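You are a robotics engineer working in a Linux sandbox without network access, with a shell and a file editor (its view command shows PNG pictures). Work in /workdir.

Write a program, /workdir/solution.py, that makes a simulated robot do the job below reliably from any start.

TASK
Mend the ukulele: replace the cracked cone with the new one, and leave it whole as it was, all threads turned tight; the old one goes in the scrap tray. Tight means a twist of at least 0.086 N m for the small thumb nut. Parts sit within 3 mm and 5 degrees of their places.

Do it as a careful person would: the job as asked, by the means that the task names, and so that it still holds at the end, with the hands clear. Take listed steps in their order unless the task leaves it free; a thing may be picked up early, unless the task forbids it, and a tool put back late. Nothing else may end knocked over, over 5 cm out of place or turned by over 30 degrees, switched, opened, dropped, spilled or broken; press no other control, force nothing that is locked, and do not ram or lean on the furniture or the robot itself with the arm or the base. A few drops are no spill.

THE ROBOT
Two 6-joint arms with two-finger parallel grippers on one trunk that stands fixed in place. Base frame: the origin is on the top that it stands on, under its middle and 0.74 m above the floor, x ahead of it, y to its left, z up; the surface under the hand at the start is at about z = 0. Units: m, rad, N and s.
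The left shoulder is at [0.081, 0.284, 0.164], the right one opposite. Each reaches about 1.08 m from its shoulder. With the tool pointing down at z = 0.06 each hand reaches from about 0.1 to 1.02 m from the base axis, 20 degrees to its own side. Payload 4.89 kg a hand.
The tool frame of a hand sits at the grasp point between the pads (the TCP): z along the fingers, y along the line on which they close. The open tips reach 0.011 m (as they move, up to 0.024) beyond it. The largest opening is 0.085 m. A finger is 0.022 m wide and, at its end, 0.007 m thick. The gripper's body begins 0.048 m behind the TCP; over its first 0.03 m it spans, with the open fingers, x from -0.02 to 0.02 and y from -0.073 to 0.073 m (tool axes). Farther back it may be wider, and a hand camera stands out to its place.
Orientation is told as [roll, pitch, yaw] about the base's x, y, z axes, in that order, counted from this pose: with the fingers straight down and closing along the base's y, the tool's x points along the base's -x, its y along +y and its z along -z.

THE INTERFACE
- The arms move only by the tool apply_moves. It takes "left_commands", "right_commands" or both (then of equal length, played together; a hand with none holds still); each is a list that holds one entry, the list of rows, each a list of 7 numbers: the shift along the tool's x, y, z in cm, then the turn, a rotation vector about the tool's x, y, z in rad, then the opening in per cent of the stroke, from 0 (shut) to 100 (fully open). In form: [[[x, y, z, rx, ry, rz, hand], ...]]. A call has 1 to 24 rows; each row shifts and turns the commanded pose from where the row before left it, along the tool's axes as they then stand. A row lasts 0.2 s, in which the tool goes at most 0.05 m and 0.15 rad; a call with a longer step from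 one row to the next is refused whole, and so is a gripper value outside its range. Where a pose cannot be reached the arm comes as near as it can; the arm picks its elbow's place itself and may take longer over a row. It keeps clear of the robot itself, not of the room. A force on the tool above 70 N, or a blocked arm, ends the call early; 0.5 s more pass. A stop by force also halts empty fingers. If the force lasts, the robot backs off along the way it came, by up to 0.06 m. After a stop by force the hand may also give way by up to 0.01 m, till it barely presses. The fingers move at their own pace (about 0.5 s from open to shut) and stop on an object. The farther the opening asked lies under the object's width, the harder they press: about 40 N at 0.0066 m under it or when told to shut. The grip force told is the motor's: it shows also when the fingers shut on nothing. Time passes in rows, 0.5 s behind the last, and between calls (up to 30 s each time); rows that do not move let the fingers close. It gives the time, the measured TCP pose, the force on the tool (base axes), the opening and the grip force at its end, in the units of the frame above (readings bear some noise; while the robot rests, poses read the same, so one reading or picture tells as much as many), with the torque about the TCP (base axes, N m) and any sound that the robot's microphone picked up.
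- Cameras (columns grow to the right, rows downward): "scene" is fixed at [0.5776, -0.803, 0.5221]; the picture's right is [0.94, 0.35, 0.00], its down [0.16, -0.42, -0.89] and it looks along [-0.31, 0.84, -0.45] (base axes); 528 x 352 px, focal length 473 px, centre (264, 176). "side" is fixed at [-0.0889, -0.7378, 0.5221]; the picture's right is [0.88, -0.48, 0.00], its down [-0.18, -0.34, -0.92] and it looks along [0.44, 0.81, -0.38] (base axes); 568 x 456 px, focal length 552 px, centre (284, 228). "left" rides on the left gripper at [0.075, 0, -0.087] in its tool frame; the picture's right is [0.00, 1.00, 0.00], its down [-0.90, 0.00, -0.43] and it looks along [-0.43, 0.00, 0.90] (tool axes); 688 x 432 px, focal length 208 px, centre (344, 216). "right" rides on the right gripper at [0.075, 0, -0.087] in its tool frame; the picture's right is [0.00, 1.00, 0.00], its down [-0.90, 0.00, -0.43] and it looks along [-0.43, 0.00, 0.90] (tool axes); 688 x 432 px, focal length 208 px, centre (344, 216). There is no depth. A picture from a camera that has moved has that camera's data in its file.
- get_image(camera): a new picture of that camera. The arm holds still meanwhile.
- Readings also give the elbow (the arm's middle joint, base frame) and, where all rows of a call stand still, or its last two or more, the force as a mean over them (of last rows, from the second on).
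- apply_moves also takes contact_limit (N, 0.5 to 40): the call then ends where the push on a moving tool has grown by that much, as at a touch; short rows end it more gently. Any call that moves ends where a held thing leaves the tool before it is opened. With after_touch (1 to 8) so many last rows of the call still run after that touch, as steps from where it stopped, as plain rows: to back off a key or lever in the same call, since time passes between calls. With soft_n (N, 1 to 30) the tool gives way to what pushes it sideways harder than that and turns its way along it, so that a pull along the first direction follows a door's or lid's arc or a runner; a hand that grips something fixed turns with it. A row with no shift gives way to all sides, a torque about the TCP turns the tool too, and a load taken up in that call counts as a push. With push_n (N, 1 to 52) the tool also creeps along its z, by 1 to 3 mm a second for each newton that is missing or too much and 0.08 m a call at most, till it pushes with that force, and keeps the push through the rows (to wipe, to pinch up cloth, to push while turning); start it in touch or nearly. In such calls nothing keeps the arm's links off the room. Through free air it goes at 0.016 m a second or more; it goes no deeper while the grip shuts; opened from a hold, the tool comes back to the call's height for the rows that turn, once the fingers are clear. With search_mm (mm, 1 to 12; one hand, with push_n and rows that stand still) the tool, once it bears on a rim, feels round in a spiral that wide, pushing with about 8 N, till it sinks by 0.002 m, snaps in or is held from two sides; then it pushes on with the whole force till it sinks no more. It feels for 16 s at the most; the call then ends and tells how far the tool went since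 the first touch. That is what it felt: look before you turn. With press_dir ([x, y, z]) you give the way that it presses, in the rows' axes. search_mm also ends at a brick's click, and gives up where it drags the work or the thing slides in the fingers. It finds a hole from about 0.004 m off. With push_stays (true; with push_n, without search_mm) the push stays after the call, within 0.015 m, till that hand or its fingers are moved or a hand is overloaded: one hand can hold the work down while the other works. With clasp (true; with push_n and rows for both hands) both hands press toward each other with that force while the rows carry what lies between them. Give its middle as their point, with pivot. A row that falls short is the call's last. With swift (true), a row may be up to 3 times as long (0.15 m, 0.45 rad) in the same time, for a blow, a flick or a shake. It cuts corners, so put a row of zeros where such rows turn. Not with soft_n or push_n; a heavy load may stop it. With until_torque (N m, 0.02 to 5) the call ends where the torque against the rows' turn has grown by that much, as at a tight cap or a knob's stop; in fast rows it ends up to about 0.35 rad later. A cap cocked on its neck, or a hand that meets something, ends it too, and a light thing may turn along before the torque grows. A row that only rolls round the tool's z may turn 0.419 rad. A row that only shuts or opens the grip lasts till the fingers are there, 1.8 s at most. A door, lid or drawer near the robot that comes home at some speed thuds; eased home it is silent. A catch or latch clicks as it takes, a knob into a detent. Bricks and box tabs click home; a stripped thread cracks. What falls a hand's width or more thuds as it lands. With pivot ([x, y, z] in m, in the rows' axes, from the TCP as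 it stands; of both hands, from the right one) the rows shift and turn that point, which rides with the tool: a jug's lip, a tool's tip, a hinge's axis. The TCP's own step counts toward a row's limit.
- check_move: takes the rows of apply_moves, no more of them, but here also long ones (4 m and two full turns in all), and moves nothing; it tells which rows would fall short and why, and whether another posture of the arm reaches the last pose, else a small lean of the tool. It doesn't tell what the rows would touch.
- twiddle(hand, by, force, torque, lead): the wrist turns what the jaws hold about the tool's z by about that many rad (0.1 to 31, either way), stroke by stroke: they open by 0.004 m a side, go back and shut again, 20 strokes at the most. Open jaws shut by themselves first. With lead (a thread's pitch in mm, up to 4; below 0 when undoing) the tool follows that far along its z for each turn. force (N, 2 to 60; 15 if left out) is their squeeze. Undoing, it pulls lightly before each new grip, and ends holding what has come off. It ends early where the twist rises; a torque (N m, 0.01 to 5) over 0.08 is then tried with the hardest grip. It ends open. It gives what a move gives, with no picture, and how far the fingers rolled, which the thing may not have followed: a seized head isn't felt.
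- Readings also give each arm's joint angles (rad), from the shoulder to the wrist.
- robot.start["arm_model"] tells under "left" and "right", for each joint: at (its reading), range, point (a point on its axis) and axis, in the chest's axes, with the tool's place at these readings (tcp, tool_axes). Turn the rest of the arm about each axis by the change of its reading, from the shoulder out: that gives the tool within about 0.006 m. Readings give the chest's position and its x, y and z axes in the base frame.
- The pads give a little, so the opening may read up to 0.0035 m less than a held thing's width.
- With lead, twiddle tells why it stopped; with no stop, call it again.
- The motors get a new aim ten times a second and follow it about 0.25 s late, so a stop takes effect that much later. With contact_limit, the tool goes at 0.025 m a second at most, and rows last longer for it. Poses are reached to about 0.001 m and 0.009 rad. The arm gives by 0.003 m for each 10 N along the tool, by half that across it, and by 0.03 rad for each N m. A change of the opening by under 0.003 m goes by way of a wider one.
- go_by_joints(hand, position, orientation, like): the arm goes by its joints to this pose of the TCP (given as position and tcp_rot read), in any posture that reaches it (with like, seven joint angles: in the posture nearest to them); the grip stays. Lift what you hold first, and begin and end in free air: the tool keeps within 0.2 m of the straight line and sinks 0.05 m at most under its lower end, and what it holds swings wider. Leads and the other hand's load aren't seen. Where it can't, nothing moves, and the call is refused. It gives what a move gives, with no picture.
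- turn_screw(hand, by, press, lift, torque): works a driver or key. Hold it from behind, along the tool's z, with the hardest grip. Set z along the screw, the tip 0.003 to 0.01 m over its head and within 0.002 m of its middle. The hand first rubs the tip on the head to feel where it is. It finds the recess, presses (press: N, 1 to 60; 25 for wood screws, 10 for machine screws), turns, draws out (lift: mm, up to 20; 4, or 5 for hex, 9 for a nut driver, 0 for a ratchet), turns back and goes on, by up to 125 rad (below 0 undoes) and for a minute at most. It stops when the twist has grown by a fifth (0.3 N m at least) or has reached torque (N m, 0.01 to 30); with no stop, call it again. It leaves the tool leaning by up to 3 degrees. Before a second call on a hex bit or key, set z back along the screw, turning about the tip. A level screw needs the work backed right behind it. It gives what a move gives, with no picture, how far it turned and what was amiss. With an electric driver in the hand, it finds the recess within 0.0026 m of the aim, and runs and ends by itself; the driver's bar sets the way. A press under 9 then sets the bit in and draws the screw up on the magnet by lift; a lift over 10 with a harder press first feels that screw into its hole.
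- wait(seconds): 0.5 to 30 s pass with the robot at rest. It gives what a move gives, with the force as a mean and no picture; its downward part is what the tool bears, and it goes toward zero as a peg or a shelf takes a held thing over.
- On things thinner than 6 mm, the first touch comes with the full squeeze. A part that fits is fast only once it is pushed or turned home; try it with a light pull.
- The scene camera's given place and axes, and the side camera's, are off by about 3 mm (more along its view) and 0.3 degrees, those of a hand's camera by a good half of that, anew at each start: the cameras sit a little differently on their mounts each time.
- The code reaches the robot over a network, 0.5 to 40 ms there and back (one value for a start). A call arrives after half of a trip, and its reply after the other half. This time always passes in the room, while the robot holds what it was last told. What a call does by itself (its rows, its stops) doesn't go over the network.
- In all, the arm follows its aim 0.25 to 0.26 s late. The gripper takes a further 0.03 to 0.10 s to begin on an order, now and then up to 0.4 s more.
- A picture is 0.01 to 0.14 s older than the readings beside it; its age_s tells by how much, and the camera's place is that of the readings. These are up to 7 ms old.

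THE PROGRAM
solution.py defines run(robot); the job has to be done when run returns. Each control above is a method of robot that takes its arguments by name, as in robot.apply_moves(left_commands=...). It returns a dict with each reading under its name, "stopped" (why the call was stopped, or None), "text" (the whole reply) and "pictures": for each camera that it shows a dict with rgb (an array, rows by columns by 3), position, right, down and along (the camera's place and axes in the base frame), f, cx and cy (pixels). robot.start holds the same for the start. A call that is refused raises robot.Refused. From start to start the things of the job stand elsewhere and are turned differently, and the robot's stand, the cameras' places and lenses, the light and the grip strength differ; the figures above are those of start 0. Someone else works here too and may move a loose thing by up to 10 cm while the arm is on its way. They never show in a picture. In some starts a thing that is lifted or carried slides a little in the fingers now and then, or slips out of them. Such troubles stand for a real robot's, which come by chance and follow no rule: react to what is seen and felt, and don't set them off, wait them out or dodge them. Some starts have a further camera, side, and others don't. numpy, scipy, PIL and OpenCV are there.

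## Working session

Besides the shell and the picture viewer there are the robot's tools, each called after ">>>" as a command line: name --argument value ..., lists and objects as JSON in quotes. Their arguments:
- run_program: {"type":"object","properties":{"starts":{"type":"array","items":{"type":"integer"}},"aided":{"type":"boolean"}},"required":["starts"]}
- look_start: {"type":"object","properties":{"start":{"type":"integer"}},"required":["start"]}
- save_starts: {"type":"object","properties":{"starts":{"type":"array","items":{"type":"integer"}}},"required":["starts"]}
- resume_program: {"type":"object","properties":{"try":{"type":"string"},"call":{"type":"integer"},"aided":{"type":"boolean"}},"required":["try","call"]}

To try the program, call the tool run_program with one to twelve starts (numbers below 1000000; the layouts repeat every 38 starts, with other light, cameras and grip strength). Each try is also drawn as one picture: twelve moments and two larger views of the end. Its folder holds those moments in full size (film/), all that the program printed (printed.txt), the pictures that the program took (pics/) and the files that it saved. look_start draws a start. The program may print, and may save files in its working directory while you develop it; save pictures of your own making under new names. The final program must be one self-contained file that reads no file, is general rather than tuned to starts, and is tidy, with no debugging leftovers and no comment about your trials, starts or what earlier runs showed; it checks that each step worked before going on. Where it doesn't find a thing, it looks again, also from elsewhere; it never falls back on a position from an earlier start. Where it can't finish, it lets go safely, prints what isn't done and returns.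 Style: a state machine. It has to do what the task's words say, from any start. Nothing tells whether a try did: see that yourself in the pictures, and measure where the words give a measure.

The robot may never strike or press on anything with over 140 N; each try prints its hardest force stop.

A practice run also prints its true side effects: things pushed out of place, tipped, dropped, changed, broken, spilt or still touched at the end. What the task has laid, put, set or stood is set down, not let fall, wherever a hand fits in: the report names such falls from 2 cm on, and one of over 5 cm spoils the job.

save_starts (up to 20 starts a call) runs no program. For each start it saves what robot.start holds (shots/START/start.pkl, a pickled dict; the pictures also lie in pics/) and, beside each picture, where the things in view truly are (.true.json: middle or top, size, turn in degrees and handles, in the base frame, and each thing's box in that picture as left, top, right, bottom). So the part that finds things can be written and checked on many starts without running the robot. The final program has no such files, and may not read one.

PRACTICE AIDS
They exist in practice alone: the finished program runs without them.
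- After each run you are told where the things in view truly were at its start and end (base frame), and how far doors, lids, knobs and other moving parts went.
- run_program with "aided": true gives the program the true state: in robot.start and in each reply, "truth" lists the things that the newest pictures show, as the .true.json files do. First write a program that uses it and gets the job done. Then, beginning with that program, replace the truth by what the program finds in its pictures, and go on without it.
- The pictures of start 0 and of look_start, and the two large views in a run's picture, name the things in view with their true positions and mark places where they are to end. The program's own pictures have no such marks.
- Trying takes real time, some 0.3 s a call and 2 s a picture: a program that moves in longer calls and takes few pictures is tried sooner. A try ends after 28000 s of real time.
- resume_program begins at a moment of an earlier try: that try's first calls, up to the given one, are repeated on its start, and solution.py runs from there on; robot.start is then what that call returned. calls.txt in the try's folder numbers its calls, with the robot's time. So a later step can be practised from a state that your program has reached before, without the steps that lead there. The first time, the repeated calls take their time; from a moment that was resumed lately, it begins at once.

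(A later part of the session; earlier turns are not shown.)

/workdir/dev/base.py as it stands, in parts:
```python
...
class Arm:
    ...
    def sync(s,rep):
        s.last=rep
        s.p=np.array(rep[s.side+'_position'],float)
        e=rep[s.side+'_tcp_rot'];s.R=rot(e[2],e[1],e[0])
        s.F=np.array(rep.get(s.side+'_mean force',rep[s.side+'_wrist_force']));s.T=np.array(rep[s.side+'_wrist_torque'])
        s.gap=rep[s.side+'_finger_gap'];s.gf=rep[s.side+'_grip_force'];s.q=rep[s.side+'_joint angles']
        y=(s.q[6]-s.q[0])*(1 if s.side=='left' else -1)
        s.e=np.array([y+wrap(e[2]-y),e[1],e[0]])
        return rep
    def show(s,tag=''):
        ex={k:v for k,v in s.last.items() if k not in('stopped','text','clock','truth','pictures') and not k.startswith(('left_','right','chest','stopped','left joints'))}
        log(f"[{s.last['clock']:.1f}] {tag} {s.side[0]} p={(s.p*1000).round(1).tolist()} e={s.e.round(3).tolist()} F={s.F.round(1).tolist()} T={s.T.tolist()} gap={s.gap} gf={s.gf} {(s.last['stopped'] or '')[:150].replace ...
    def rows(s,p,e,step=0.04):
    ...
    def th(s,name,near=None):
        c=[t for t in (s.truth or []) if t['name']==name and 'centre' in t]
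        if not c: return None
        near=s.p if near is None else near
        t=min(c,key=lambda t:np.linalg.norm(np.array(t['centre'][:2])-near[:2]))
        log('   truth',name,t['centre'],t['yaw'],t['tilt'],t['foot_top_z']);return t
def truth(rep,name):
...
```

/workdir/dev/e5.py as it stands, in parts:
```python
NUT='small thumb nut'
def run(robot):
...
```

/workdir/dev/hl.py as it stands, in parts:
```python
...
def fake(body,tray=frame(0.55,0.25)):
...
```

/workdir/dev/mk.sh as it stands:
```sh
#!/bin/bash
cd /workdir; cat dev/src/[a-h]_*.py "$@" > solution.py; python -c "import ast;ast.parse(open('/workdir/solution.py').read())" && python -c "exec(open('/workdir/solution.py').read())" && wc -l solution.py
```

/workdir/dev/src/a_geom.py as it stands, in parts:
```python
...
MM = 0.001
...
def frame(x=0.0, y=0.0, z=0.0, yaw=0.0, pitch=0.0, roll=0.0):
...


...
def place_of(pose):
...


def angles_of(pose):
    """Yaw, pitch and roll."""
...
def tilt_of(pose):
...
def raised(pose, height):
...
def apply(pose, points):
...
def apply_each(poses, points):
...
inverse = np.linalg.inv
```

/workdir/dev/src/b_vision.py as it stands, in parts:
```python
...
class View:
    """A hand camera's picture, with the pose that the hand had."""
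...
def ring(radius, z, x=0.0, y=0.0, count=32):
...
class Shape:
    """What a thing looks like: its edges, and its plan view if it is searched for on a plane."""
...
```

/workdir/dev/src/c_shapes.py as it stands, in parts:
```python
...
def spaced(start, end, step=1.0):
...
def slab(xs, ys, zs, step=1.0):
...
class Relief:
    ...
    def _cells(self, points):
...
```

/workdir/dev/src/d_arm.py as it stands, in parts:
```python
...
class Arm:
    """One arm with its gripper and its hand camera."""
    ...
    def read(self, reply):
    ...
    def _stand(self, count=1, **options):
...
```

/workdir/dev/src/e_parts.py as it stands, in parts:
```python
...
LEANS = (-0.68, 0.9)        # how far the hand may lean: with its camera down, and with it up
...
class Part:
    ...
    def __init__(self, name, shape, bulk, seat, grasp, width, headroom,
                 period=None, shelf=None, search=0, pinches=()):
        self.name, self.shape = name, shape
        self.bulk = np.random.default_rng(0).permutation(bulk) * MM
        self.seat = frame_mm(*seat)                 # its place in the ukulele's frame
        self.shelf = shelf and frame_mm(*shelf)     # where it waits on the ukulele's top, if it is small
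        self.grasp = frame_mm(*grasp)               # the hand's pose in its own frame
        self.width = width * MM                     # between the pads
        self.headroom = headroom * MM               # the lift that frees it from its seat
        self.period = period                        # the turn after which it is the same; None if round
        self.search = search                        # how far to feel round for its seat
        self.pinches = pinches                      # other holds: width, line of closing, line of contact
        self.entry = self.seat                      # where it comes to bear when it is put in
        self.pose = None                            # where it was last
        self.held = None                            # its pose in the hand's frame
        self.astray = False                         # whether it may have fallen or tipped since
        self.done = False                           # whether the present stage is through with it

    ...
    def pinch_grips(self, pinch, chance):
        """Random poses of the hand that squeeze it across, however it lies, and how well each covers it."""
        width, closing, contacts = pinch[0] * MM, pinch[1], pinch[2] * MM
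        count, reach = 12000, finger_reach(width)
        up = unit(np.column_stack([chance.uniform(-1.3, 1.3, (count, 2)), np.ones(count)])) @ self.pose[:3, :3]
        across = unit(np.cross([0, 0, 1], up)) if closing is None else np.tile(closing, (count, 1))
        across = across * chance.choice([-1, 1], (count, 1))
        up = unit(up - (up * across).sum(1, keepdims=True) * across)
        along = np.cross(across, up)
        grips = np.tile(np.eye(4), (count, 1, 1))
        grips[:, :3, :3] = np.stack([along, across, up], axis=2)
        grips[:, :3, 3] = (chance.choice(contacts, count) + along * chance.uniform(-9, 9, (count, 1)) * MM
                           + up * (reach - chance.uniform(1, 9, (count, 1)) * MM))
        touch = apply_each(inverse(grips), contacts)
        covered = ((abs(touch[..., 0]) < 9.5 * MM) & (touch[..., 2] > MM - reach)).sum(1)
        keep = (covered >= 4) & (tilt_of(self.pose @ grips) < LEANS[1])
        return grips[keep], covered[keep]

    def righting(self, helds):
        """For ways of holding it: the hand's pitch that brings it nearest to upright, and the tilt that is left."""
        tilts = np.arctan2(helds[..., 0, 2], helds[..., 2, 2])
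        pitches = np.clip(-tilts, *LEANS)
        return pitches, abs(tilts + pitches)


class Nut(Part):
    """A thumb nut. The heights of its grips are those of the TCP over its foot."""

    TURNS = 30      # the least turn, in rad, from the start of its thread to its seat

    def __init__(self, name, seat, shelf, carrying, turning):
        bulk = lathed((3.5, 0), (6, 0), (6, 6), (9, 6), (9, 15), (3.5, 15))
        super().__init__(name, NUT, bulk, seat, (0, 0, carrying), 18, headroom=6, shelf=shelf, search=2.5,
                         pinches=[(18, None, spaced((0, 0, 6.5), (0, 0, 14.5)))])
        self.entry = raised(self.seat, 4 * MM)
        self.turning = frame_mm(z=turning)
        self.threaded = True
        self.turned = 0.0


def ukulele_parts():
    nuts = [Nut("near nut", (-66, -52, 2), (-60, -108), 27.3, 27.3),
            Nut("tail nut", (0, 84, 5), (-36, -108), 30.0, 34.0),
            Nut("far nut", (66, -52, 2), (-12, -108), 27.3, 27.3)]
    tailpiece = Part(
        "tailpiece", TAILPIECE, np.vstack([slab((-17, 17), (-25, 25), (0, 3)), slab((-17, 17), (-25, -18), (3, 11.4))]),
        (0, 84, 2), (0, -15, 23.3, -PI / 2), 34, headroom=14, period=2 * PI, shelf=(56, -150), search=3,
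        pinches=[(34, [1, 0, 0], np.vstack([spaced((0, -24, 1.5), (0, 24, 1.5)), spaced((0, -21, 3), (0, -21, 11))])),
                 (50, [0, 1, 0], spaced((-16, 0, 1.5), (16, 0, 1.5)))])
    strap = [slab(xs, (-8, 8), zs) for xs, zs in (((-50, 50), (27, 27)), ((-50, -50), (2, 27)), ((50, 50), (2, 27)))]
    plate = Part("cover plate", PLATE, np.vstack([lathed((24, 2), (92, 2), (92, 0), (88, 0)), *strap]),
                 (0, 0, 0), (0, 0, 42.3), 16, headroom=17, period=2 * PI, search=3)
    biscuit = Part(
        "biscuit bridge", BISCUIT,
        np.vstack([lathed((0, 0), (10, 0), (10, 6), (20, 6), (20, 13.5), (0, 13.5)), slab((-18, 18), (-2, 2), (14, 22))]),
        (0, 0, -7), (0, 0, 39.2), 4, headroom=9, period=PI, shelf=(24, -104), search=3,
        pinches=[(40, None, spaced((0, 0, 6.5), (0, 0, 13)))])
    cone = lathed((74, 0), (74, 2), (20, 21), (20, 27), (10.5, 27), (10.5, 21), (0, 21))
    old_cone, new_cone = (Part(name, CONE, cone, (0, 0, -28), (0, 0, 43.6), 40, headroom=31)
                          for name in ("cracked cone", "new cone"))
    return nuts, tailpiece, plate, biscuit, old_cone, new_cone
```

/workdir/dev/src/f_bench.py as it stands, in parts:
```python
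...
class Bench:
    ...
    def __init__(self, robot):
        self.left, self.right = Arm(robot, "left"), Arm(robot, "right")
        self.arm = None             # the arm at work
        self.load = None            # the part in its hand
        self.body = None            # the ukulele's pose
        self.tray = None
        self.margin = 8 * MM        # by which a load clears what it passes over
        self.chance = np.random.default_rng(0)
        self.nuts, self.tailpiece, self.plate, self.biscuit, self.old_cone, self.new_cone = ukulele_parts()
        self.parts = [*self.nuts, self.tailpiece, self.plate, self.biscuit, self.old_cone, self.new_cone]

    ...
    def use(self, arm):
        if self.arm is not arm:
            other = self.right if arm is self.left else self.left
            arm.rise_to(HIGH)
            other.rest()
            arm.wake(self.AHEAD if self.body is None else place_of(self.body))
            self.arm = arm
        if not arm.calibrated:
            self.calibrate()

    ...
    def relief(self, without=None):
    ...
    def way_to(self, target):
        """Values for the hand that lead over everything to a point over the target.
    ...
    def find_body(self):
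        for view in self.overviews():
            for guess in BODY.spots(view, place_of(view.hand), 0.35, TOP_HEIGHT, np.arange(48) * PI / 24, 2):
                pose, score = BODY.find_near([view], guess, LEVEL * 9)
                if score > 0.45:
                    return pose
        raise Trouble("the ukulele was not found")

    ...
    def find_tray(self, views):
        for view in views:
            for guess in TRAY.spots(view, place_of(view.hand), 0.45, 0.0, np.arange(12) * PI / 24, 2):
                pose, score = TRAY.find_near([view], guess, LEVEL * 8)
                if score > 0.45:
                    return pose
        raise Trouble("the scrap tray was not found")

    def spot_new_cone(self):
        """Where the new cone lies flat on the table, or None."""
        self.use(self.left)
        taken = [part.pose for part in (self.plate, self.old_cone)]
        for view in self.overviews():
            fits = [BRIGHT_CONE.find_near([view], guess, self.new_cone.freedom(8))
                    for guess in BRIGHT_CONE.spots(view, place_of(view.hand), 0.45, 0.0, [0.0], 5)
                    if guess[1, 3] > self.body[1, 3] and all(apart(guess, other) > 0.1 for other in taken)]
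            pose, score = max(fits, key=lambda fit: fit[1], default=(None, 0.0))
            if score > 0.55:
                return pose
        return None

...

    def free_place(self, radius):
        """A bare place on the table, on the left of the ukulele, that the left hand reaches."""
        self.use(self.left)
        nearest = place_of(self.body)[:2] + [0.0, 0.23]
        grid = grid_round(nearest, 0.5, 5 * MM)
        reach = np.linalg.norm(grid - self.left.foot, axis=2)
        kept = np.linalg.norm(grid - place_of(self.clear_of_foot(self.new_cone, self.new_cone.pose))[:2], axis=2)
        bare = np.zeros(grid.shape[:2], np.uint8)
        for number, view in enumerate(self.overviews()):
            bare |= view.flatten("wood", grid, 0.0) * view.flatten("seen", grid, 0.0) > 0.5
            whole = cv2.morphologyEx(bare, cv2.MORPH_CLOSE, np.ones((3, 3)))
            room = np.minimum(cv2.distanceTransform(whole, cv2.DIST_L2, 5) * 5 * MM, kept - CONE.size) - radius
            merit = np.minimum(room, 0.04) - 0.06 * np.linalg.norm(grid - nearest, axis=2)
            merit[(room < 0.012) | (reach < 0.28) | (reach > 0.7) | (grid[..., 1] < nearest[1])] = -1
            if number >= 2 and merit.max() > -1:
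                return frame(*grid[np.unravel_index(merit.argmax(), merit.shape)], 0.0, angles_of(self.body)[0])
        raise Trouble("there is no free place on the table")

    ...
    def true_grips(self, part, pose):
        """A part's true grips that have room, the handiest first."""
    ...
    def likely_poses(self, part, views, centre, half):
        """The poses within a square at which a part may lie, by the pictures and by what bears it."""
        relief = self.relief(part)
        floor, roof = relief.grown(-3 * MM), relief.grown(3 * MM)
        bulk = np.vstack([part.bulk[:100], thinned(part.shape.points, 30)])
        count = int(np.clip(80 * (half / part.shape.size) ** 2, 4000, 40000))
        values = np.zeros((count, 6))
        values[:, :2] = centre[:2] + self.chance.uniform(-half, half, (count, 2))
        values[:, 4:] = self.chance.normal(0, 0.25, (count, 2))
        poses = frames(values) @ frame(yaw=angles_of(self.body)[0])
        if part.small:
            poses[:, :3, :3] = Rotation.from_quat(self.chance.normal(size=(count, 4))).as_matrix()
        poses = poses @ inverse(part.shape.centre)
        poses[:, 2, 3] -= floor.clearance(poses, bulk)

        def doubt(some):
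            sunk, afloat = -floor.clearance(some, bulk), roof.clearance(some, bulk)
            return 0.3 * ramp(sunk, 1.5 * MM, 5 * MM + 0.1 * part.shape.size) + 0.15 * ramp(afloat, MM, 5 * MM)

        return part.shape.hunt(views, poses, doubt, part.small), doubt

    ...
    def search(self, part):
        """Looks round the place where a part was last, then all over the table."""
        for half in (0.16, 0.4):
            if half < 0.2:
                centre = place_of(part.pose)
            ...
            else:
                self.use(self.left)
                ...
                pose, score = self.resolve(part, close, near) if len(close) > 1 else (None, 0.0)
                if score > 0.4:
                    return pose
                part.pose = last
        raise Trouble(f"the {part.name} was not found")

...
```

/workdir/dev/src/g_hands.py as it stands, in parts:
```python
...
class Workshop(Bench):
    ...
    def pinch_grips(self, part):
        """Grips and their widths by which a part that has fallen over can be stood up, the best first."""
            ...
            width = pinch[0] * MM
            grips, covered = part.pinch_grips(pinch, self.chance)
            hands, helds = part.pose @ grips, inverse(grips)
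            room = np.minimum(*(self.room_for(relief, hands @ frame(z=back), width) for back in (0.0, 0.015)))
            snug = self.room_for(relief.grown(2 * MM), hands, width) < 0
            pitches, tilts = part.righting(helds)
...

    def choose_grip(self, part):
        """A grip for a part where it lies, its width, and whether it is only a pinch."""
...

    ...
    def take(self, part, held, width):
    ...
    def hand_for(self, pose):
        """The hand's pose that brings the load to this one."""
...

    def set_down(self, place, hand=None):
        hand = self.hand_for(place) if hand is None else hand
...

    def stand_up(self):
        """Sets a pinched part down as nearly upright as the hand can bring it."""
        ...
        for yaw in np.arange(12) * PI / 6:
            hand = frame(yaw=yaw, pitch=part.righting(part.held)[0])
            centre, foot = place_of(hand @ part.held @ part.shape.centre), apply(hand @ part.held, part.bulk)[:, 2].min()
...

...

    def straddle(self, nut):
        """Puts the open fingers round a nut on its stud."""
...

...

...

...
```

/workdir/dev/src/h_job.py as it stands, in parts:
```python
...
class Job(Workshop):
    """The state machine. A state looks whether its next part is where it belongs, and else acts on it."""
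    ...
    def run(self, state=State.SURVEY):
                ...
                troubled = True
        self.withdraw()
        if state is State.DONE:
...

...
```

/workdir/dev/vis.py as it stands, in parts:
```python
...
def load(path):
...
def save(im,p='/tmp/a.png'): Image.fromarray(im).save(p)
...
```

```bash
cd /workdir; python - <<'E'
p='dev/src/e_parts.py';s=open(p).read()
a=s.index('        touch = apply_each(inverse(grips)');b=s.index('class Nut(')
s=s[:a]+'''        touch = apply_each(inverse(grips), contacts)
        covered = ((abs(touch[..., 0]) < 9.5 * MM) & (touch[..., 2] > MM - reach)).sum(1)
        x, y, z = np.moveaxis(apply_each(inverse(grips), self.bulk[:250]), 2, 0)
        fouled = ((abs(x) < 12 * MM) & (abs(y) > width / 2 + MM) & (z > -reach)).any(1)
        keep = (covered >= 4) & ~fouled & (tilt_of(self.pose @ grips) < LEANS[1])
        return grips[keep], covered[keep]

    def righting(self, helds):
        """For ways of holding it: the hand's pitch that stands it up best, and the tilt that is left.

        Where it would only fall back, the hand stays straight.
        """
        x, z = helds[..., 0, 2], helds[..., 2, 2]
        pitches = np.clip(-np.arctan2(x, z), *LEANS)
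        left = np.arccos(np.clip(z * np.cos(pitches) - x * np.sin(pitches), -1, 1))
        return np.where(left < 1.4, pitches, 0.0), np.minimum(left, 1.4)


'''+s[b:]
s=s.replace("pinches=[(18, None, spaced((0, 0, 6.5), (0, 0, 14.5)))])","pinches=[(18, None, spaced((0, 0, 6.5), (0, 0, 14.5))), (15, [0, 0, 1], ring(3, 7.5, count=8))])")
s=s.replace('''                 (50, [0, 1, 0], spaced((-16, 0, 1.5), (16, 0, 1.5)))])''','''                 (50, [0, 1, 0], spaced((-16, 0, 1.5), (16, 0, 1.5))),
                 (3, [0, 0, 1], slab((-14, 14), (-6, 22), (1.5, 1.5), 3.5))])''')
s=s.replace("pinches=[(40, None, spaced((0, 0, 6.5), (0, 0, 13)))])","""pinches=[(40, None, spaced((0, 0, 6.5), (0, 0, 13))), (4, [0, 1, 0], spaced((-17, 0, 19), (17, 0, 19))),
                 (7.5, [0, 0, 1], ring(17, 9.75, count=72))])""")
s=s.replace("# other holds: width, line of closing, line of contact","# other holds: width, way of closing, points between the pads")
s=s.replace("arctan2(x, z)","arctan2(x, z)")
open(p,'w').write(s)
p='dev/src/f_bench.py';s=open(p).read()
s=s.replace("if score > 0.4:\n                    return pose\n                part.pose = last","if score > 0.45:\n                    return pose\n                part.pose = last")
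open(p,'w').write(s)
p='dev/src/g_hands.py';s=open(p).read()
s=s.replace('''            grips, covered = part.pinch_grips(pinch, self.chance)
''','''            grips, covered = part.pinch_grips(pinch, self.chance)
            if not len(grips):
                continue
''').replace("pitch=part.righting(part.held)[0])","pitch=float(part.righting(part.held)[0]))")
open(p,'w').write(s)
E
cat > dev/hook.py <<'E'

# ======================= practice hook (not part of the final program)
import pickle as _pk, traceback as _tb, functools as _ft, time as _tm
_S={'n':0,'clock':0,'depth':0,'truth':None,'calls':0,'job':None}
def _log(*a):
    with open('log.txt','a') as f: print(f"[{_S['clock']:.0f} c{_S['calls']}]"+' '*_S['depth'],*a,file=f)
def _f(x):
    if isinstance(x,np.ndarray) and x.shape==(4,4): return '<%.1f %.1f %.1f|%.0f %.1f %.1f>'%(*(x[:3,3]*1000),*np.degrees(angles_of(x)))
    if isinstance(x,Part): return x.name
    if isinstance(x,Arm): return x.side
    if isinstance(x,(View,dict)) or callable(x): return '.'
    if isinstance(x,(tuple,list)): return '('+' '.join(_f(y) for y in x[:5])+')'
    if isinstance(x,(float,np.floating)): return '%.4f'%x
    if isinstance(x,np.ndarray): return str((x*1000).round().tolist())[:40]
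    return str(x)[:60]
def _tr(name,near):
    name='small thumb nut' if name.endswith('nut') else name
    c=[t for t in (_S['truth'] or []) if t['name'].endswith(name) and 'centre' in t]
    if not c or near is None: return ''
    t=min(c,key=lambda t:np.linalg.norm(np.array(t['centre'][:2])-near[:2,3]))
    return 'TRUE(%d %d f%d y%d t%d)'%(round(t['centre'][0]*1000),round(t['centre'][1]*1000),round(t['foot_top_z'][0]*1000),(t['yaw']+270)%360-180,t['tilt'])
def _wrap(cls,name,after=None,both=False):
    fn=getattr(cls,name)
    @_ft.wraps(fn)
    def w(self,*a,**k):
        if after is None or both: _log('>',name,*map(_f,a))
        _S['depth']+=1
        try: r=fn(self,*a,**k)
        except Trouble as e:
            if not hasattr(e,'seen'): e.seen=1;_log('!! TROUBLE',name,e)
            raise
        finally: _S['depth']-=1
        if after is not None: _log(name,*map(_f,a),'->',_f(r),after(self,*a))
        return r
    setattr(cls,name,w)
_read=Arm.read
def _read2(self,reply):
    _S['clock']=reply['clock'];_S['truth']=reply.get('truth',_S['truth']);self.reply=reply;r=_read(self,reply);j=_S['job']
    if j is not None:
        _S['calls']+=1
        st=reply['stopped']
        if st and 'as much as was asked' not in st: _log('STOP',st[:160])
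        if j.load is not None and _S['truth']: _log('   ~',_f(self.pose@j.load.held),_tr(j.load.name,self.pose),'gap%.1f'%(self.gap*1000))
    return r
Arm.read=_read2
def _look(self):
    if self.hurried: self._stand()
    rep=self.robot.get_image(camera=self.side);p=dict(rep['pictures'][self.side]);_S['truth']=rep.get('truth');_S['n']+=1;_S['calls']+=1;j=_S['job']
    p.update(hand=self.pose,mount=self.mount,gap=self.gap,truth=_S['truth'],side=self.side,body=j.body,tray=j.tray,load=j.load and (j.load.name,j.load.held),poses={q.name:q.pose for q in j.parts})
    _pk.dump(p,open(f"p{_S['n']:03d}.pkl",'wb'));_log('pic',_S['n'],_f(self.pose))
    return View(p,self.pose,self.mount,self.gap)
Arm.look=_look
_names={id(v):k for k,v in list(globals().items()) if isinstance(v,Shape)}
_fn=Shape.find_near
def _fn2(self,views,pose,*a,**k):
    r=_fn(self,views,pose,*a,**k);n=_names.get(id(self),'?')
    _log('  see',n,_f(r[0]),'s%.2f'%r[1],_tr({'NUT':'nut','TAILPIECE':'tailpiece','PLATE':'cover plate','BISCUIT':'biscuit bridge','CONE':'cone','BRIGHT_CONE':'new cone','TRAY':'scrap tray'}.get(n,'?'),r[0]));return r
Shape.find_near=_fn2
_st=lambda a,*_:_f(a.pose)+' F'+str(a.reply[a.side+'_wrist_force'])+' gap%.1f'%(a.gap*1000)
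for _n in ('settle','feel_to','wriggle','shut','twiddle'): _wrap(Arm,_n,_st)
for _n in ('lower','free_place','take','choose_grip'): _wrap(Job,_n,lambda j,*_:(_f(j.load.held) if j.load else ''))
_wrap(Job,'resolve',lambda j,p,v,near:_tr(p.name,frame(*near)))
_wrap(Job,'find',lambda j,p:_f(p.pose)+_tr(p.name,p.pose),True)
_wrap(Job,'calibrate',lambda j:_f(j.body))
_wrap(Job,'seat',lambda j:'',True)
for _n in ('pick','search','carry','let_go','set_down','stand_up','recover','straddle','undo','finish','withdraw'): _wrap(Job,_n)
_way=Job.way_to
def _way2(self,t):
    w=_way(self,t)
    if self.load: _log('way',*['(%.0f %.0f %.0f)'%tuple((x[:3]-place_of(self.body))*1000+[0,0,1000*apply(self.load.held,self.load.bulk)[:,2].min()]) for x in w[[0,8,16,23,31,39]]])
    return w
Job.way_to=_way2
def _state(name):
    fn=getattr(Job,name)
    def w(self):
        _log('=====',name,self.tries)
        try: return fn(self)
        except Exception as e:
            if not hasattr(e,'seen'): _log('!! TROUBLE',name,repr(e))
            raise
    setattr(Job,name,w)
for _n in ('survey','unscrew','strip','scrap','rebuild','screw','check'): _state(_n)
def _go(j): j.run()
def run(robot):
    try:
        j=Job(robot);_S['job']=j;_go(j)
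    except Exception:
        _log(_tb.format_exc());print(_tb.format_exc()[-600:])
E
dev/mk.sh dev/hook.py; cat > /tmp/w1.py <<'E'
exec(open('/workdir/dev/hl.py').read())
import time
B=frame(.307,-.02,.073);j=fake(B,frame(.551,.222,0,.2));j.new_cone.pose=frame(.253,.242);a=j.left;ways=[]
def plan(part,goal):
    H=j.true_grips(part,part.pose)[0];a.pose=H;a.values=np.r_[place_of(H),angles_of(H)];a.gap=part.width;j.pinched=False;j.take(part,inverse(H)@part.pose,part.width)
    t=time.time();w=j.way_to(raised(j.hand_for(goal),.008));ways.append(w)
    print(part.name,'yaw%.0f'%np.degrees(angles_of(H)[0]),'%.1fs'%(time.time()-t),*['(%.0f %.0f %.0f)'%tuple((x[:3]-place_of(B))*1000+[0,0,1000*apply(part.held,part.bulk)[:,2].min()]) for x in w[[0,8,16,23,31,39]]])
    part.pose=goal;j.load=None
for p in (*j.nuts,j.tailpiece): plan(p,B@p.shelf)
plan(j.plate,frame(.4,.42));plan(j.biscuit,B@j.biscuit.shelf);plan(j.old_cone,raised(j.tray,.004))
R=j.relief()
for p in (j.new_cone,j.biscuit,j.plate,j.tailpiece,*j.nuts[::-1]): plan(p,B@p.seat)
im=cv2.applyColorMap(np.clip(R.heights/.12*255,0,255).astype(np.uint8),cv2.COLORMAP_JET)[...,::-1].copy()
for w in ways: cv2.polylines(im,[R._cells(w)[:,::-1].copy()],False,(255,255,255))
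save(cv2.resize(im[150:560,180:760],None,fx=1.6,fy=1.6))
E
python /tmp/w1.py
```

```text
1675 solution.py
near nut yaw0 0.2s (-66 -52 19) (-52 -62 17) (-46 -73 10) (-46 -83 10) (-51 -95 8) (-60 -108 8)
tail nut yaw-75 0.2s (0 84 22) (-60 55 22) (-79 17 22) (-73 -20 30) (-54 -64 19) (-36 -108 18)
far nut yaw0 0.2s (66 -52 19) (45 -57 19) (27 -66 19) (13 -76 19) (-1 -90 19) (-12 -108 21)
tailpiece yaw-90 0.2s (0 69 22) (42 28 35) (56 -19 35) (56 -63 19) (52 -115 15) (56 -165 15)
cover plate yaw0 0.2s (0 0 23) (-24 99 24) (-37 196 16) (-30 277 -26) (10 363 -26) (93 440 -28)
biscuit bridge yaw0 0.2s (0 0 7) (5 -21 7) (10 -43 7) (14 -61 8) (19 -83 8) (24 -104 17)
cracked cone yaw0 0.2s (0 0 20) (65 34 23) (87 113 9) (99 188 -20) (139 247 -27) (244 242 -28)
new cone yaw0 0.2s (-54 262 -28) (-73 202 -27) (-90 143 9) (-91 93 9) (-66 42 23) (0 -0 23)
biscuit bridge yaw0 0.2s (24 -104 17) (19 -83 8) (14 -61 8) (10 -43 7) (5 -21 7) (0 -0 7)
cover plate yaw0 0.2s (93 440 -28) (81 348 -26) (77 255 -26) (70 174 16) (48 84 25) (0 -0 23)Traceback (most recent call last):
  File "/tmp/w1.py", line 12, in <module>
    for p in (j.new_cone,j.biscuit,j.plate,j.tailpiece,*j.nuts[::-1]): plan(p,B@p.seat)
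                                                                       ~~~~^^^^^^^^^^^^
  File "/tmp/w1.py", line 5, in plan
    H=j.true_grips(part,part.pose)[0];a.pose=H;a.values=np.r_[place_of(H),angles_of(H)];a.gap=part.width;j.pinched=False;j.take(part,inverse(H)@part.pose,part.width)
      ~~~~~~~~~~~~~~~~~~~~~~~~~~~~^^^
IndexError: list index out of range
```

```bash
cd /workdir; wc -l dev/src/*.py; cat dev/mk.sh; ls runs | tail -5
```

```text
   83 dev/src/a_geom.py
  372 dev/src/b_vision.py
  150 dev/src/c_shapes.py
  172 dev/src/d_arm.py
  120 dev/src/e_parts.py
  310 dev/src/f_bench.py
  193 dev/src/g_hands.py
  187 dev/src/h_job.py
 1587 total
#!/bin/bash
cd /workdir; cat dev/src/[a-h]_*.py "$@" > solution.py; python -c "import ast;ast.parse(open('/workdir/solution.py').read())" && python -c "exec(open('/workdir/solution.py').read())" && wc -l solution.py
013_start11
013_start2
013_start4
013_start5
013_start7
```

```bash
cd /workdir; cat dev/src/a_geom.py dev/src/b_vision.py
```

```text
"""Mend the resonator ukulele: take it apart, scrap the cracked cone, fit the new one, rebuild it.

The job runs as a state machine (see Job). Everything is found with the hand cameras by fitting
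the outlines of the known shapes to the pictures. A hand's frame has its origin at the TCP and its
z pointing from the fingers to the wrist; a thing's frame has its origin under its middle and z up.
"""
import copy
import enum
import math

import cv2
import numpy as np
from scipy.ndimage import minimum_filter1d
from scipy.optimize import least_squares
from scipy.spatial.transform import Rotation

PI = math.pi
MM = 0.001
TOOL_AXES = np.array([-1.0, 1.0, -1.0])     # hand axes to tool axes, and back
LEVEL = np.array([MM, MM, 0, 0.01, 0, 0])   # the ways in which a thing that stands level can be off


# ---------------------------------------------------------------- frames

def frames(values):
    """The 4 x 4 poses for rows of x, y, z, yaw, pitch and roll."""
    poses = np.tile(np.eye(4), (len(values), 1, 1))
    poses[:, :3, :3] = Rotation.from_euler("xyz", values[:, :2:-1]).as_matrix()
    poses[:, :3, 3] = values[:, :3]
    return poses


def frame(x=0.0, y=0.0, z=0.0, yaw=0.0, pitch=0.0, roll=0.0):
    return frames(np.array([[x, y, z, yaw, pitch, roll]]))[0]


def frame_mm(x=0.0, y=0.0, z=0.0, yaw=0.0):
    return frame(x * MM, y * MM, z * MM, yaw)


def place_of(pose):
    return pose[..., :3, 3]


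def angles_of(pose):
    """Yaw, pitch and roll."""
    return Rotation.from_matrix(pose[:3, :3]).as_euler("xyz")[::-1]


def tilt_of(pose):
    return np.arccos(np.clip(pose[..., 2, 2], -1.0, 1.0))


def raised(pose, height):
    return frame(z=height) @ pose


def apply(pose, points):
    return points @ pose[:3, :3].T + pose[:3, 3]


def apply_each(poses, points):
    return points @ poses[:, :3, :3].transpose(0, 2, 1) + poses[:, None, :3, 3]


def wrap(angle, period=2 * PI):
    return (angle + period / 2) % period - period / 2


def unit(vectors):
    return vectors / (np.linalg.norm(vectors, axis=-1, keepdims=True) + 1e-12)


def apart(first, second):
    """The level distance between two poses."""
    return float(np.linalg.norm(place_of(first)[:2] - place_of(second)[:2]))


def thinned(points, count):
    return points[::max(1, len(points) // count)]


inverse = np.linalg.inv


# ---------------------------------------------------------------- pictures

def ramp(value, low, high):
    return np.clip((value - low) / (high - low), 0.0, 1.0)


def finger_reach(gap):
    """How far the finger tips reach beyond the TCP at this opening."""
    return float(np.interp(gap, [0.017, 0.025, 0.039, 0.051, 0.085],
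                           [0.0243, 0.0239, 0.0227, 0.0208, 0.0108]))


def finger_sections(gap):
    """Cuts through one half of the gripper from its tip up: half width, from y, to y and z in mm."""
    tip, inner = -finger_reach(gap) / MM, gap / 2 / MM
    return np.array([(11.5, inner - 0.3, inner + 8.5, tip - 0.5),
                     (12.0, inner - 0.3, inner + 10, tip + 18),
                     (14.0, inner - 0.3, inner + 24, tip + 36),
                     (16.0, inner / 2 - 2, inner / 2 + 50, 45.0),
                     (22.0, -10.0, 60.0, 55.0),
                     (30.0, -10.0, 60.0, 80.0)])


def shades_of(rgb):
    """Maps that are about 1 higher on things of one colour than around them."""
    rgb = rgb.astype(np.float32)
    red, green, blue = rgb[..., 0], rgb[..., 1], rgb[..., 2]
    peak = rgb.max(axis=2)
    level = peak + 12
    light = np.log(rgb.mean(axis=2) + 10) / 0.7
    red_lead, green_lead = (red - green) / level, (green - blue) / level
    slope_u, slope_v = (cv2.Sobel(light, cv2.CV_32F, *way, scale=1 / 8) for way in ((1, 0), (0, 1)))
    uu, uv, vv = (cv2.GaussianBlur(product, (0, 0), 1.2)
                  for product in (slope_u * slope_u, slope_u * slope_v, slope_v * slope_v))
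    return {
        "rgb": rgb,
        "grain": np.dstack([uu - vv, 2 * uv]) / (uu + vv + 0.0008)[..., None],
        "blue": ramp(blue - red, -30, 60),
        "brass": ramp(green_lead, 0.18, 0.40) * ramp(red_lead, 0.45, 0.35),
        "grey": ramp((peak - rgb.min(axis=2)) / level, 0.38, 0.18),
        "red": ramp(red_lead, 0.33, 0.50),
        "wood": ramp(abs(red_lead - 0.20), 0.12, 0.09) * ramp(abs(green_lead - 0.23), 0.11, 0.08),
        "light": light,
        "dark": -light,
        "change": light,
    }


class View:
    """A hand camera's picture, with the pose that the hand had."""

    def __init__(self, picture, hand, mount, gap):
        self.shades = shades_of(picture["rgb"])
        self.focal = float(picture["f"])
        self.middle = np.array([picture["cx"], picture["cy"]], float) - 0.5
        self.hand = hand
        self.set_mount(mount)
        self.shades["seen"] = self._past_fingers(gap)

    def set_mount(self, mount):
        self.eye = place_of(self.hand @ mount)
        self.to_camera = inverse(self.hand @ mount)

    def _past_fingers(self, gap):
        """1 where the gripper does not hide the room."""
        seen = np.ones(self.shades["light"].shape, np.float32)
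        for side in (1, -1):
            corners = [[(x, side * y, z) for x in (-wide, wide) for y in (near, far)]
                       for wide, near, far, z in finger_sections(gap)]
            for lower, upper in zip(corners, corners[1:]):
                self._hide(seen, apply(self.hand, np.array(lower + upper) * MM))
        return seen

    def without(self, points):
        """The same view, with the part of it that these points cover counted as hidden."""
        view = copy.copy(self)
        view.shades = dict(self.shades, seen=self.shades["seen"].copy())
        view._hide(view.shades["seen"], points)
        return view

    def _hide(self, seen, points):
        cv2.fillConvexPoly(seen, cv2.convexHull(np.round(self.project(points)).astype(np.int32)), 0.0)

    def project(self, points):
        local = apply(self.to_camera, points)
        return self.middle + self.focal * local[..., :2] / np.maximum(local[..., 2:], 0.005)

    def sample(self, shade, pixels):
        """A shade at these pixels, which come in rows and columns."""
        return cv2.remap(self.shades[shade], pixels.astype(np.float32), None, cv2.INTER_LINEAR)

    def flatten(self, shade, grid, height):
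        """A shade as it lies on a level plane, seen from above."""
        return self.sample(shade, self.project(np.dstack([grid, np.full(grid.shape[:2], height)])))

    def trace(self, pose, points, tangents):
        """The pixels of a thing's edge points and their outward directions in the picture."""
        pixels = self.project(apply(pose, points))
        along = unit(self.project(apply(pose, points + 0.1 * MM * tangents)) - pixels)
        return pixels, np.stack([-along[:, 1], along[:, 0]], axis=1)


def grid_round(centre, half, cell):
    steps = np.arange(-round(half / cell), round(half / cell) + 1) * cell
    return np.dstack(np.meshgrid(centre[0] + steps, centre[1] + steps, indexing="ij"))


# ---------------------------------------------------------------- shapes (given in mm)

def ring(radius, z, x=0.0, y=0.0, count=32):
    turn = np.arange(count) * 2 * PI / count
    return np.stack([x + radius * np.cos(turn), y + radius * np.sin(turn), np.full(count, z)], 1)


def drum(radius, bottom, top, count=32):
    return np.vstack([ring(radius, bottom, count=count), ring(radius, top, count=count)])


def block(xs, ys, zs):
    return np.array([(x, y, z) for x in xs for y in ys for z in zs], float)


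class Edges:
    """A group of edges across which one shade falls. The shade "change" may also rise."""

    weight = 1.0

    def drop(self, inner, outer):
        return abs(inner - outer) * 2 if self.shade == "change" else inner - outer


class Lines(Edges):
    """Closed edges on a thing's top. Going along each, the shade is high on the left."""

    def __init__(self, shade, *loops):
        self.shade = shade
        self.points = np.vstack(loops) * MM
        self.tangents = unit(np.vstack([np.roll(p, -1, 0) - np.roll(p, 1, 0) for p in loops]))

    def edges(self, view, pose):
        return self.points, self.tangents


class Bores(Lines):
    """The mouths of holes that go through a thing, from its top down to z = 0."""

    def __init__(self, *loops, weight=1.0):
        super().__init__("dark", *loops)
        self.weight = weight

    def edges(self, view, pose):
        if unit(view.eye - place_of(pose)) @ pose[:3, 2] > 0:
            return self.points, self.tangents
        return self.points * [1, 1, 0], -self.tangents


class Solids(Edges):
    """Convex bodies of one shade, whose joint silhouette is the edge."""

    def __init__(self, shade, *bodies):
        self.shade = shade
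        self.bodies = [body * MM for body in bodies]
        self.points = np.vstack(self.bodies)

    def edges(self, view, pose):
        shadows = [view.project(apply(pose, body)).astype(np.float32) for body in self.bodies]
        orders = [cv2.convexHull(s, clockwise=True, returnPoints=False).ravel() for s in shadows]
        hulls = [shadow[order] for shadow, order in zip(shadows, orders)]
        points, tangents = [], []
        for body, order, hull in zip(self.bodies, orders, hulls):
            sides = np.roll(hull, -1, 0) - hull
            lengths = np.linalg.norm(sides, axis=1) + 1e-9
            ends = np.cumsum(lengths)
            run = (np.arange(64) + 0.5) * ends[-1] / 64
            side = np.searchsorted(ends, run)
            share = (1 - (ends[side] - run) / lengths[side])[:, None]
            corners, steps = body[order], np.roll(body[order], -1, 0) - body[order]
            bare = [all(cv2.pointPolygonTest(other, (float(u), float(v)), True) < -0.3
                        for other in hulls if other is not hull)
                    for u, v in hull[side] + share * sides[side]]
            points.append((corners[side] + share * steps[side])[bare])
            tangents.append(unit(steps[side])[bare])
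        return np.vstack(points), np.vstack(tangents)


class Shape:
    """What a thing looks like: its edges, and its plan view if it is searched for on a plane."""

    def __init__(self, *groups, plan=None):
        self.groups = groups
        self.plan = plan if plan is None else plan * MM
        self.points = np.vstack([group.points for group in groups])
        self.centre = frame(*(self.points.min(axis=0) + self.points.max(axis=0)) / 2)
        self.size = np.linalg.norm(self.points - place_of(self.centre), axis=1).max()

    def scores(self, view, poses, slack=1.25):
        """For each of some nearby poses, the share of the edges in view that show there."""
        poses = np.asarray(poses)
        middle = poses[np.argmin(((poses - poses.mean(axis=0)) ** 2).sum(axis=(1, 2)))]
        total = 0.0
        for group in self.groups:
            points, tangents = group.edges(view, middle)
            outward = view.trace(middle, points, tangents)[1] * slack
            pixels = view.project(apply_each(poses, points))
            inner, outer = pixels - outward, pixels + outward
            seen = view.sample("seen", inner) * view.sample("seen", outer)
            drop = group.drop(view.sample(group.shade, inner), view.sample(group.shade, outer))
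            total += group.weight * (seen * ramp(drop, 0.1, 0.5)).sum(1) / np.maximum(seen.sum(1), len(points) / 4)
        return total / sum(group.weight for group in self.groups)

    def score(self, view, pose):
        return float(self.scores(view, [pose])[0])

    def match(self, view, pose, reach):
        """Looks for each edge within reach pixels. Gives a function: how far a pose misses them."""
        steps = np.arange(-reach - 3.25, reach + 3.26, 0.5)
        between = steps[3:-4] + 0.25
        window = (abs(between) <= reach) * (1 - abs(between) / (4 * reach))
        found = []
        for group in self.groups:
            points, tangents = group.edges(view, pose)
            pixels, outward = view.trace(pose, points, tangents)
            across = pixels[:, None] + steps[:, None] * outward[:, None]
            shade = view.sample(group.shade, across)
            right_way = ramp(group.drop(shade[:, :-7], shade[:, 7:]), 0.15, 0.5)
            change = np.linalg.norm(np.diff(view.sample("rgb", across), axis=1), axis=2)[:, 3:-3]
            best = (cv2.blur(change, (3, 1)) * right_way * window).argmax(axis=1)
            mass = change ** 2 * (abs(between - between[best, None]) <= 1.01)
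            edge = pixels + ((mass * between).sum(1) / (mass.sum(1) + 1e-9))[:, None] * outward
            seen = view.sample("seen", edge[:, None] + np.array([[-1.5], [1.5]]) * outward[:, None])
            found.append((points, edge, outward, right_way[np.arange(len(best)), best] * seen.min(1)))
        points, edge, outward, weight = (np.concatenate(column) for column in zip(*found))
        return lambda at: weight * ((view.project(apply(at, points)) - edge) * outward).sum(1)

    def spots(self, view, centre, half, level, yaws, count):
        """The likeliest poses for the thing standing at this level, by its plan view."""
        size = np.linalg.norm(self.plan[:, :2], axis=1).max()
        cell = min(size / 6, 4 * MM)
        grid = grid_round(centre, half + size, cell)
        height = level + self.plan[0, 2]
        seen = view.flatten("seen", grid, height)
        shade = view.flatten(self.groups[0].shade, grid, height)
        shade = np.where(seen > 0.99, shade - np.median(shade), 0).astype(np.float32)
        radius = round(size / cell) + 5
        answers = []
        for yaw in yaws:
            inside = np.zeros((2 * radius + 1,) * 2, np.float32)
            corners = apply(frame(yaw=yaw), self.plan)[:, 1::-1] / cell + radius
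            cv2.fillPoly(inside, [np.round(corners).astype(np.int32)], 1.0)
            core = cv2.erode(inside, np.ones((3, 3)))
            band = cv2.dilate(inside, np.ones((9, 9))) - cv2.dilate(inside, np.ones((3, 3)))
            kernel = core / core.sum() - band / band.sum()
            answers.append(cv2.filter2D(shade, -1, kernel, borderType=cv2.BORDER_CONSTANT))
        best, turn = np.max(answers, axis=0), np.argmax(answers, axis=0)
        best[np.linalg.norm(grid - centre[:2], axis=2) > half] = 0
        poses = []
        while len(poses) < count and best.max() > 0.12:
            at = np.unravel_index(best.argmax(), best.shape)
            poses.append(frame(*grid[at], level, yaws[turn[at]]))
            best[np.linalg.norm(grid - grid[at], axis=2) < size] = 0
        return poses

    def scan(self, views, pose, spread, pivot=None, counts=9):
        """The best pose on a grid of shifts and turns about the pivot, up to spread each way."""
        pivot = pose if pivot is None else pivot
        axes = [np.linspace(-1, 1, n) if s else [0.0] for s, n in zip(spread, np.broadcast_to(counts, 6))]
        shares = np.stack(np.meshgrid(*axes, indexing="ij"), axis=-1).reshape(-1, 6)
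        poses = pivot @ frames(shares * spread) @ inverse(pivot) @ pose
        scores = sum(self.scores(view, poses, slack) for view in views for slack in (1.25, 2.5))
        return poses[np.argmax(scores - 0.01 * (shares ** 2).sum(1))]

    def fit(self, views, pose, spread, pivot=None):
        """Draws a nearly right pose onto the edges in the pictures. Gives the pose and its score."""
        pivot = pose if pivot is None else pivot
        spread = np.array(spread, float)
        free = np.flatnonzero(spread)
        rest = inverse(pivot) @ pose

        def moved(values):
            change = np.zeros(6)
            change[free] = values * spread[free]
            return pivot @ frame(*change) @ rest

        def misses(values):
            at = moved(values)
            return np.concatenate([match(at) for match in matches] + [0.5 * values])

        values = np.zeros(len(free))
        for reach in (3.0, 2.0, 1.5):
            matches = [self.match(view, moved(values), reach) for view in views]
            values = least_squares(misses, values, loss="cauchy", f_scale=reach / 4, max_nfev=12).x
        pose = moved(values)
        return pose, float(np.mean([self.score(view, pose) for view in views]))

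    def find_near(self, views, pose, spread, pivot=None, counts=9):
        return self.fit(views, self.scan(views, pose, spread, pivot, counts), spread, pivot)

    def contrast(self, view, poses, band):
        """A broad measure of how the thing stands out at each pose, however that is turned."""
        compass = ring(1.0, 0.0, count=24)[:, :2]
        blobs = [group for group in self.groups if isinstance(group, Solids) and group.shade != "change"]
        blobs = blobs or self.groups[:1]
        total = 0.0
        for group in blobs:
            pixels = view.project(apply_each(poses, thinned(group.points, 32))).astype(np.float32)
            rim = np.take_along_axis(pixels, (compass[::2] @ pixels.transpose(0, 2, 1)).argmax(2)[..., None], 1)
            rim = np.stack([rim, (rim + np.roll(rim, -1, 1)) / 2], axis=2).reshape(len(poses), -1, 2)
            spokes = rim - rim.mean(axis=1, keepdims=True)
            slack = band * np.linalg.norm(spokes, axis=2, keepdims=True).mean(axis=1, keepdims=True)
            inner, outer = rim - band * spokes, rim + slack * compass
            within = np.minimum(view.sample(group.shade, inner), view.sample(group.shade, rim - 2 * band * spokes))
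            drop = within - view.sample(group.shade, outer)
            seen = view.sample("seen", inner) * view.sample("seen", outer)
            total += (seen * ramp(drop, 0.0, 0.6)).sum(1) / np.maximum(seen.sum(1), 16)
        return total / len(blobs)

    def hunt(self, views, poses, doubt, spin):
        """Climbs from many random poses to those that suit the pictures best. Gives them in order."""
        chance = np.random.default_rng(0)
        stride = np.array([self.size] * 3 + [1.5 * spin, 1.5, 1.5])

        def rate(some, band):
            return np.concatenate([np.mean([self.contrast(view, lot, band) for view in views], axis=0) - doubt(lot)
                                   for lot in np.array_split(some, len(some) // 2000 + 1)])

        for kept, band in ((600, 0.3), (400, 0.2), (250, 0.12), (150, 0.07)):
            scores = rate(poses, band)
            best = np.argsort(-scores)[:kept]
            poses, scores = poses[best], scores[best]
            for _ in range(25):
                steps = chance.normal(size=(len(poses), 6)) * stride * band * chance.random((len(poses), 1))
                tried = poses @ self.centre @ frames(steps) @ inverse(self.centre)
                rated = rate(tried, band)
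                poses[rated > scores] = tried[rated > scores]
                scores = np.maximum(scores, rated)
        order = np.argsort(-scores)
        return poses[order[scores[order] > 0.15]]

    def unlike(self, poses, count, turns_count):
        """The first few of these poses that differ from each other in place, or else in tilt."""
        marks = np.hstack([place_of(poses @ self.centre) / self.size / (1 if turns_count else 4),
                           poses[:, :3, 2] * turns_count, poses[:, :3, 1] * turns_count * (self.size > 0.02)])
        chosen, left = [], np.ones(len(poses), bool)
        while len(chosen) < count and left.any():
            chosen.append(poses[left.argmax()])
            left &= np.linalg.norm(marks - marks[left.argmax()], axis=1) > 0.35
        return chosen


def calibrate(views, shape, pose, mount):
    """Finds where the camera truly sits on its hand, from several views of one level thing."""
    spread = np.array([3 * MM] * 3 + [0.01] * 3 + [10 * MM, 10 * MM, 0.05])

    def unpack(values):
        change = values * spread
        seat = mount @ frame(*change[:6])
        for view in views:
            view.set_mount(seat)
        return seat, pose @ frame(change[6], change[7], 0.0, change[8])

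    def misses(values):
        at = unpack(values)[1]
        return np.concatenate([match(at) for match in matches] + [0.5 * values])

    values = np.zeros(9)
    for reach in (8.0, 5.0, 3.0, 2.0, 1.5):
        matches = [shape.match(view, unpack(values)[1], reach) for view in views]
        values = least_squares(misses, values, loss="cauchy", f_scale=reach / 4, max_nfev=15).x
    mount, pose = unpack(values)
    return mount, pose, min(shape.score(view, pose) for view in views)
```

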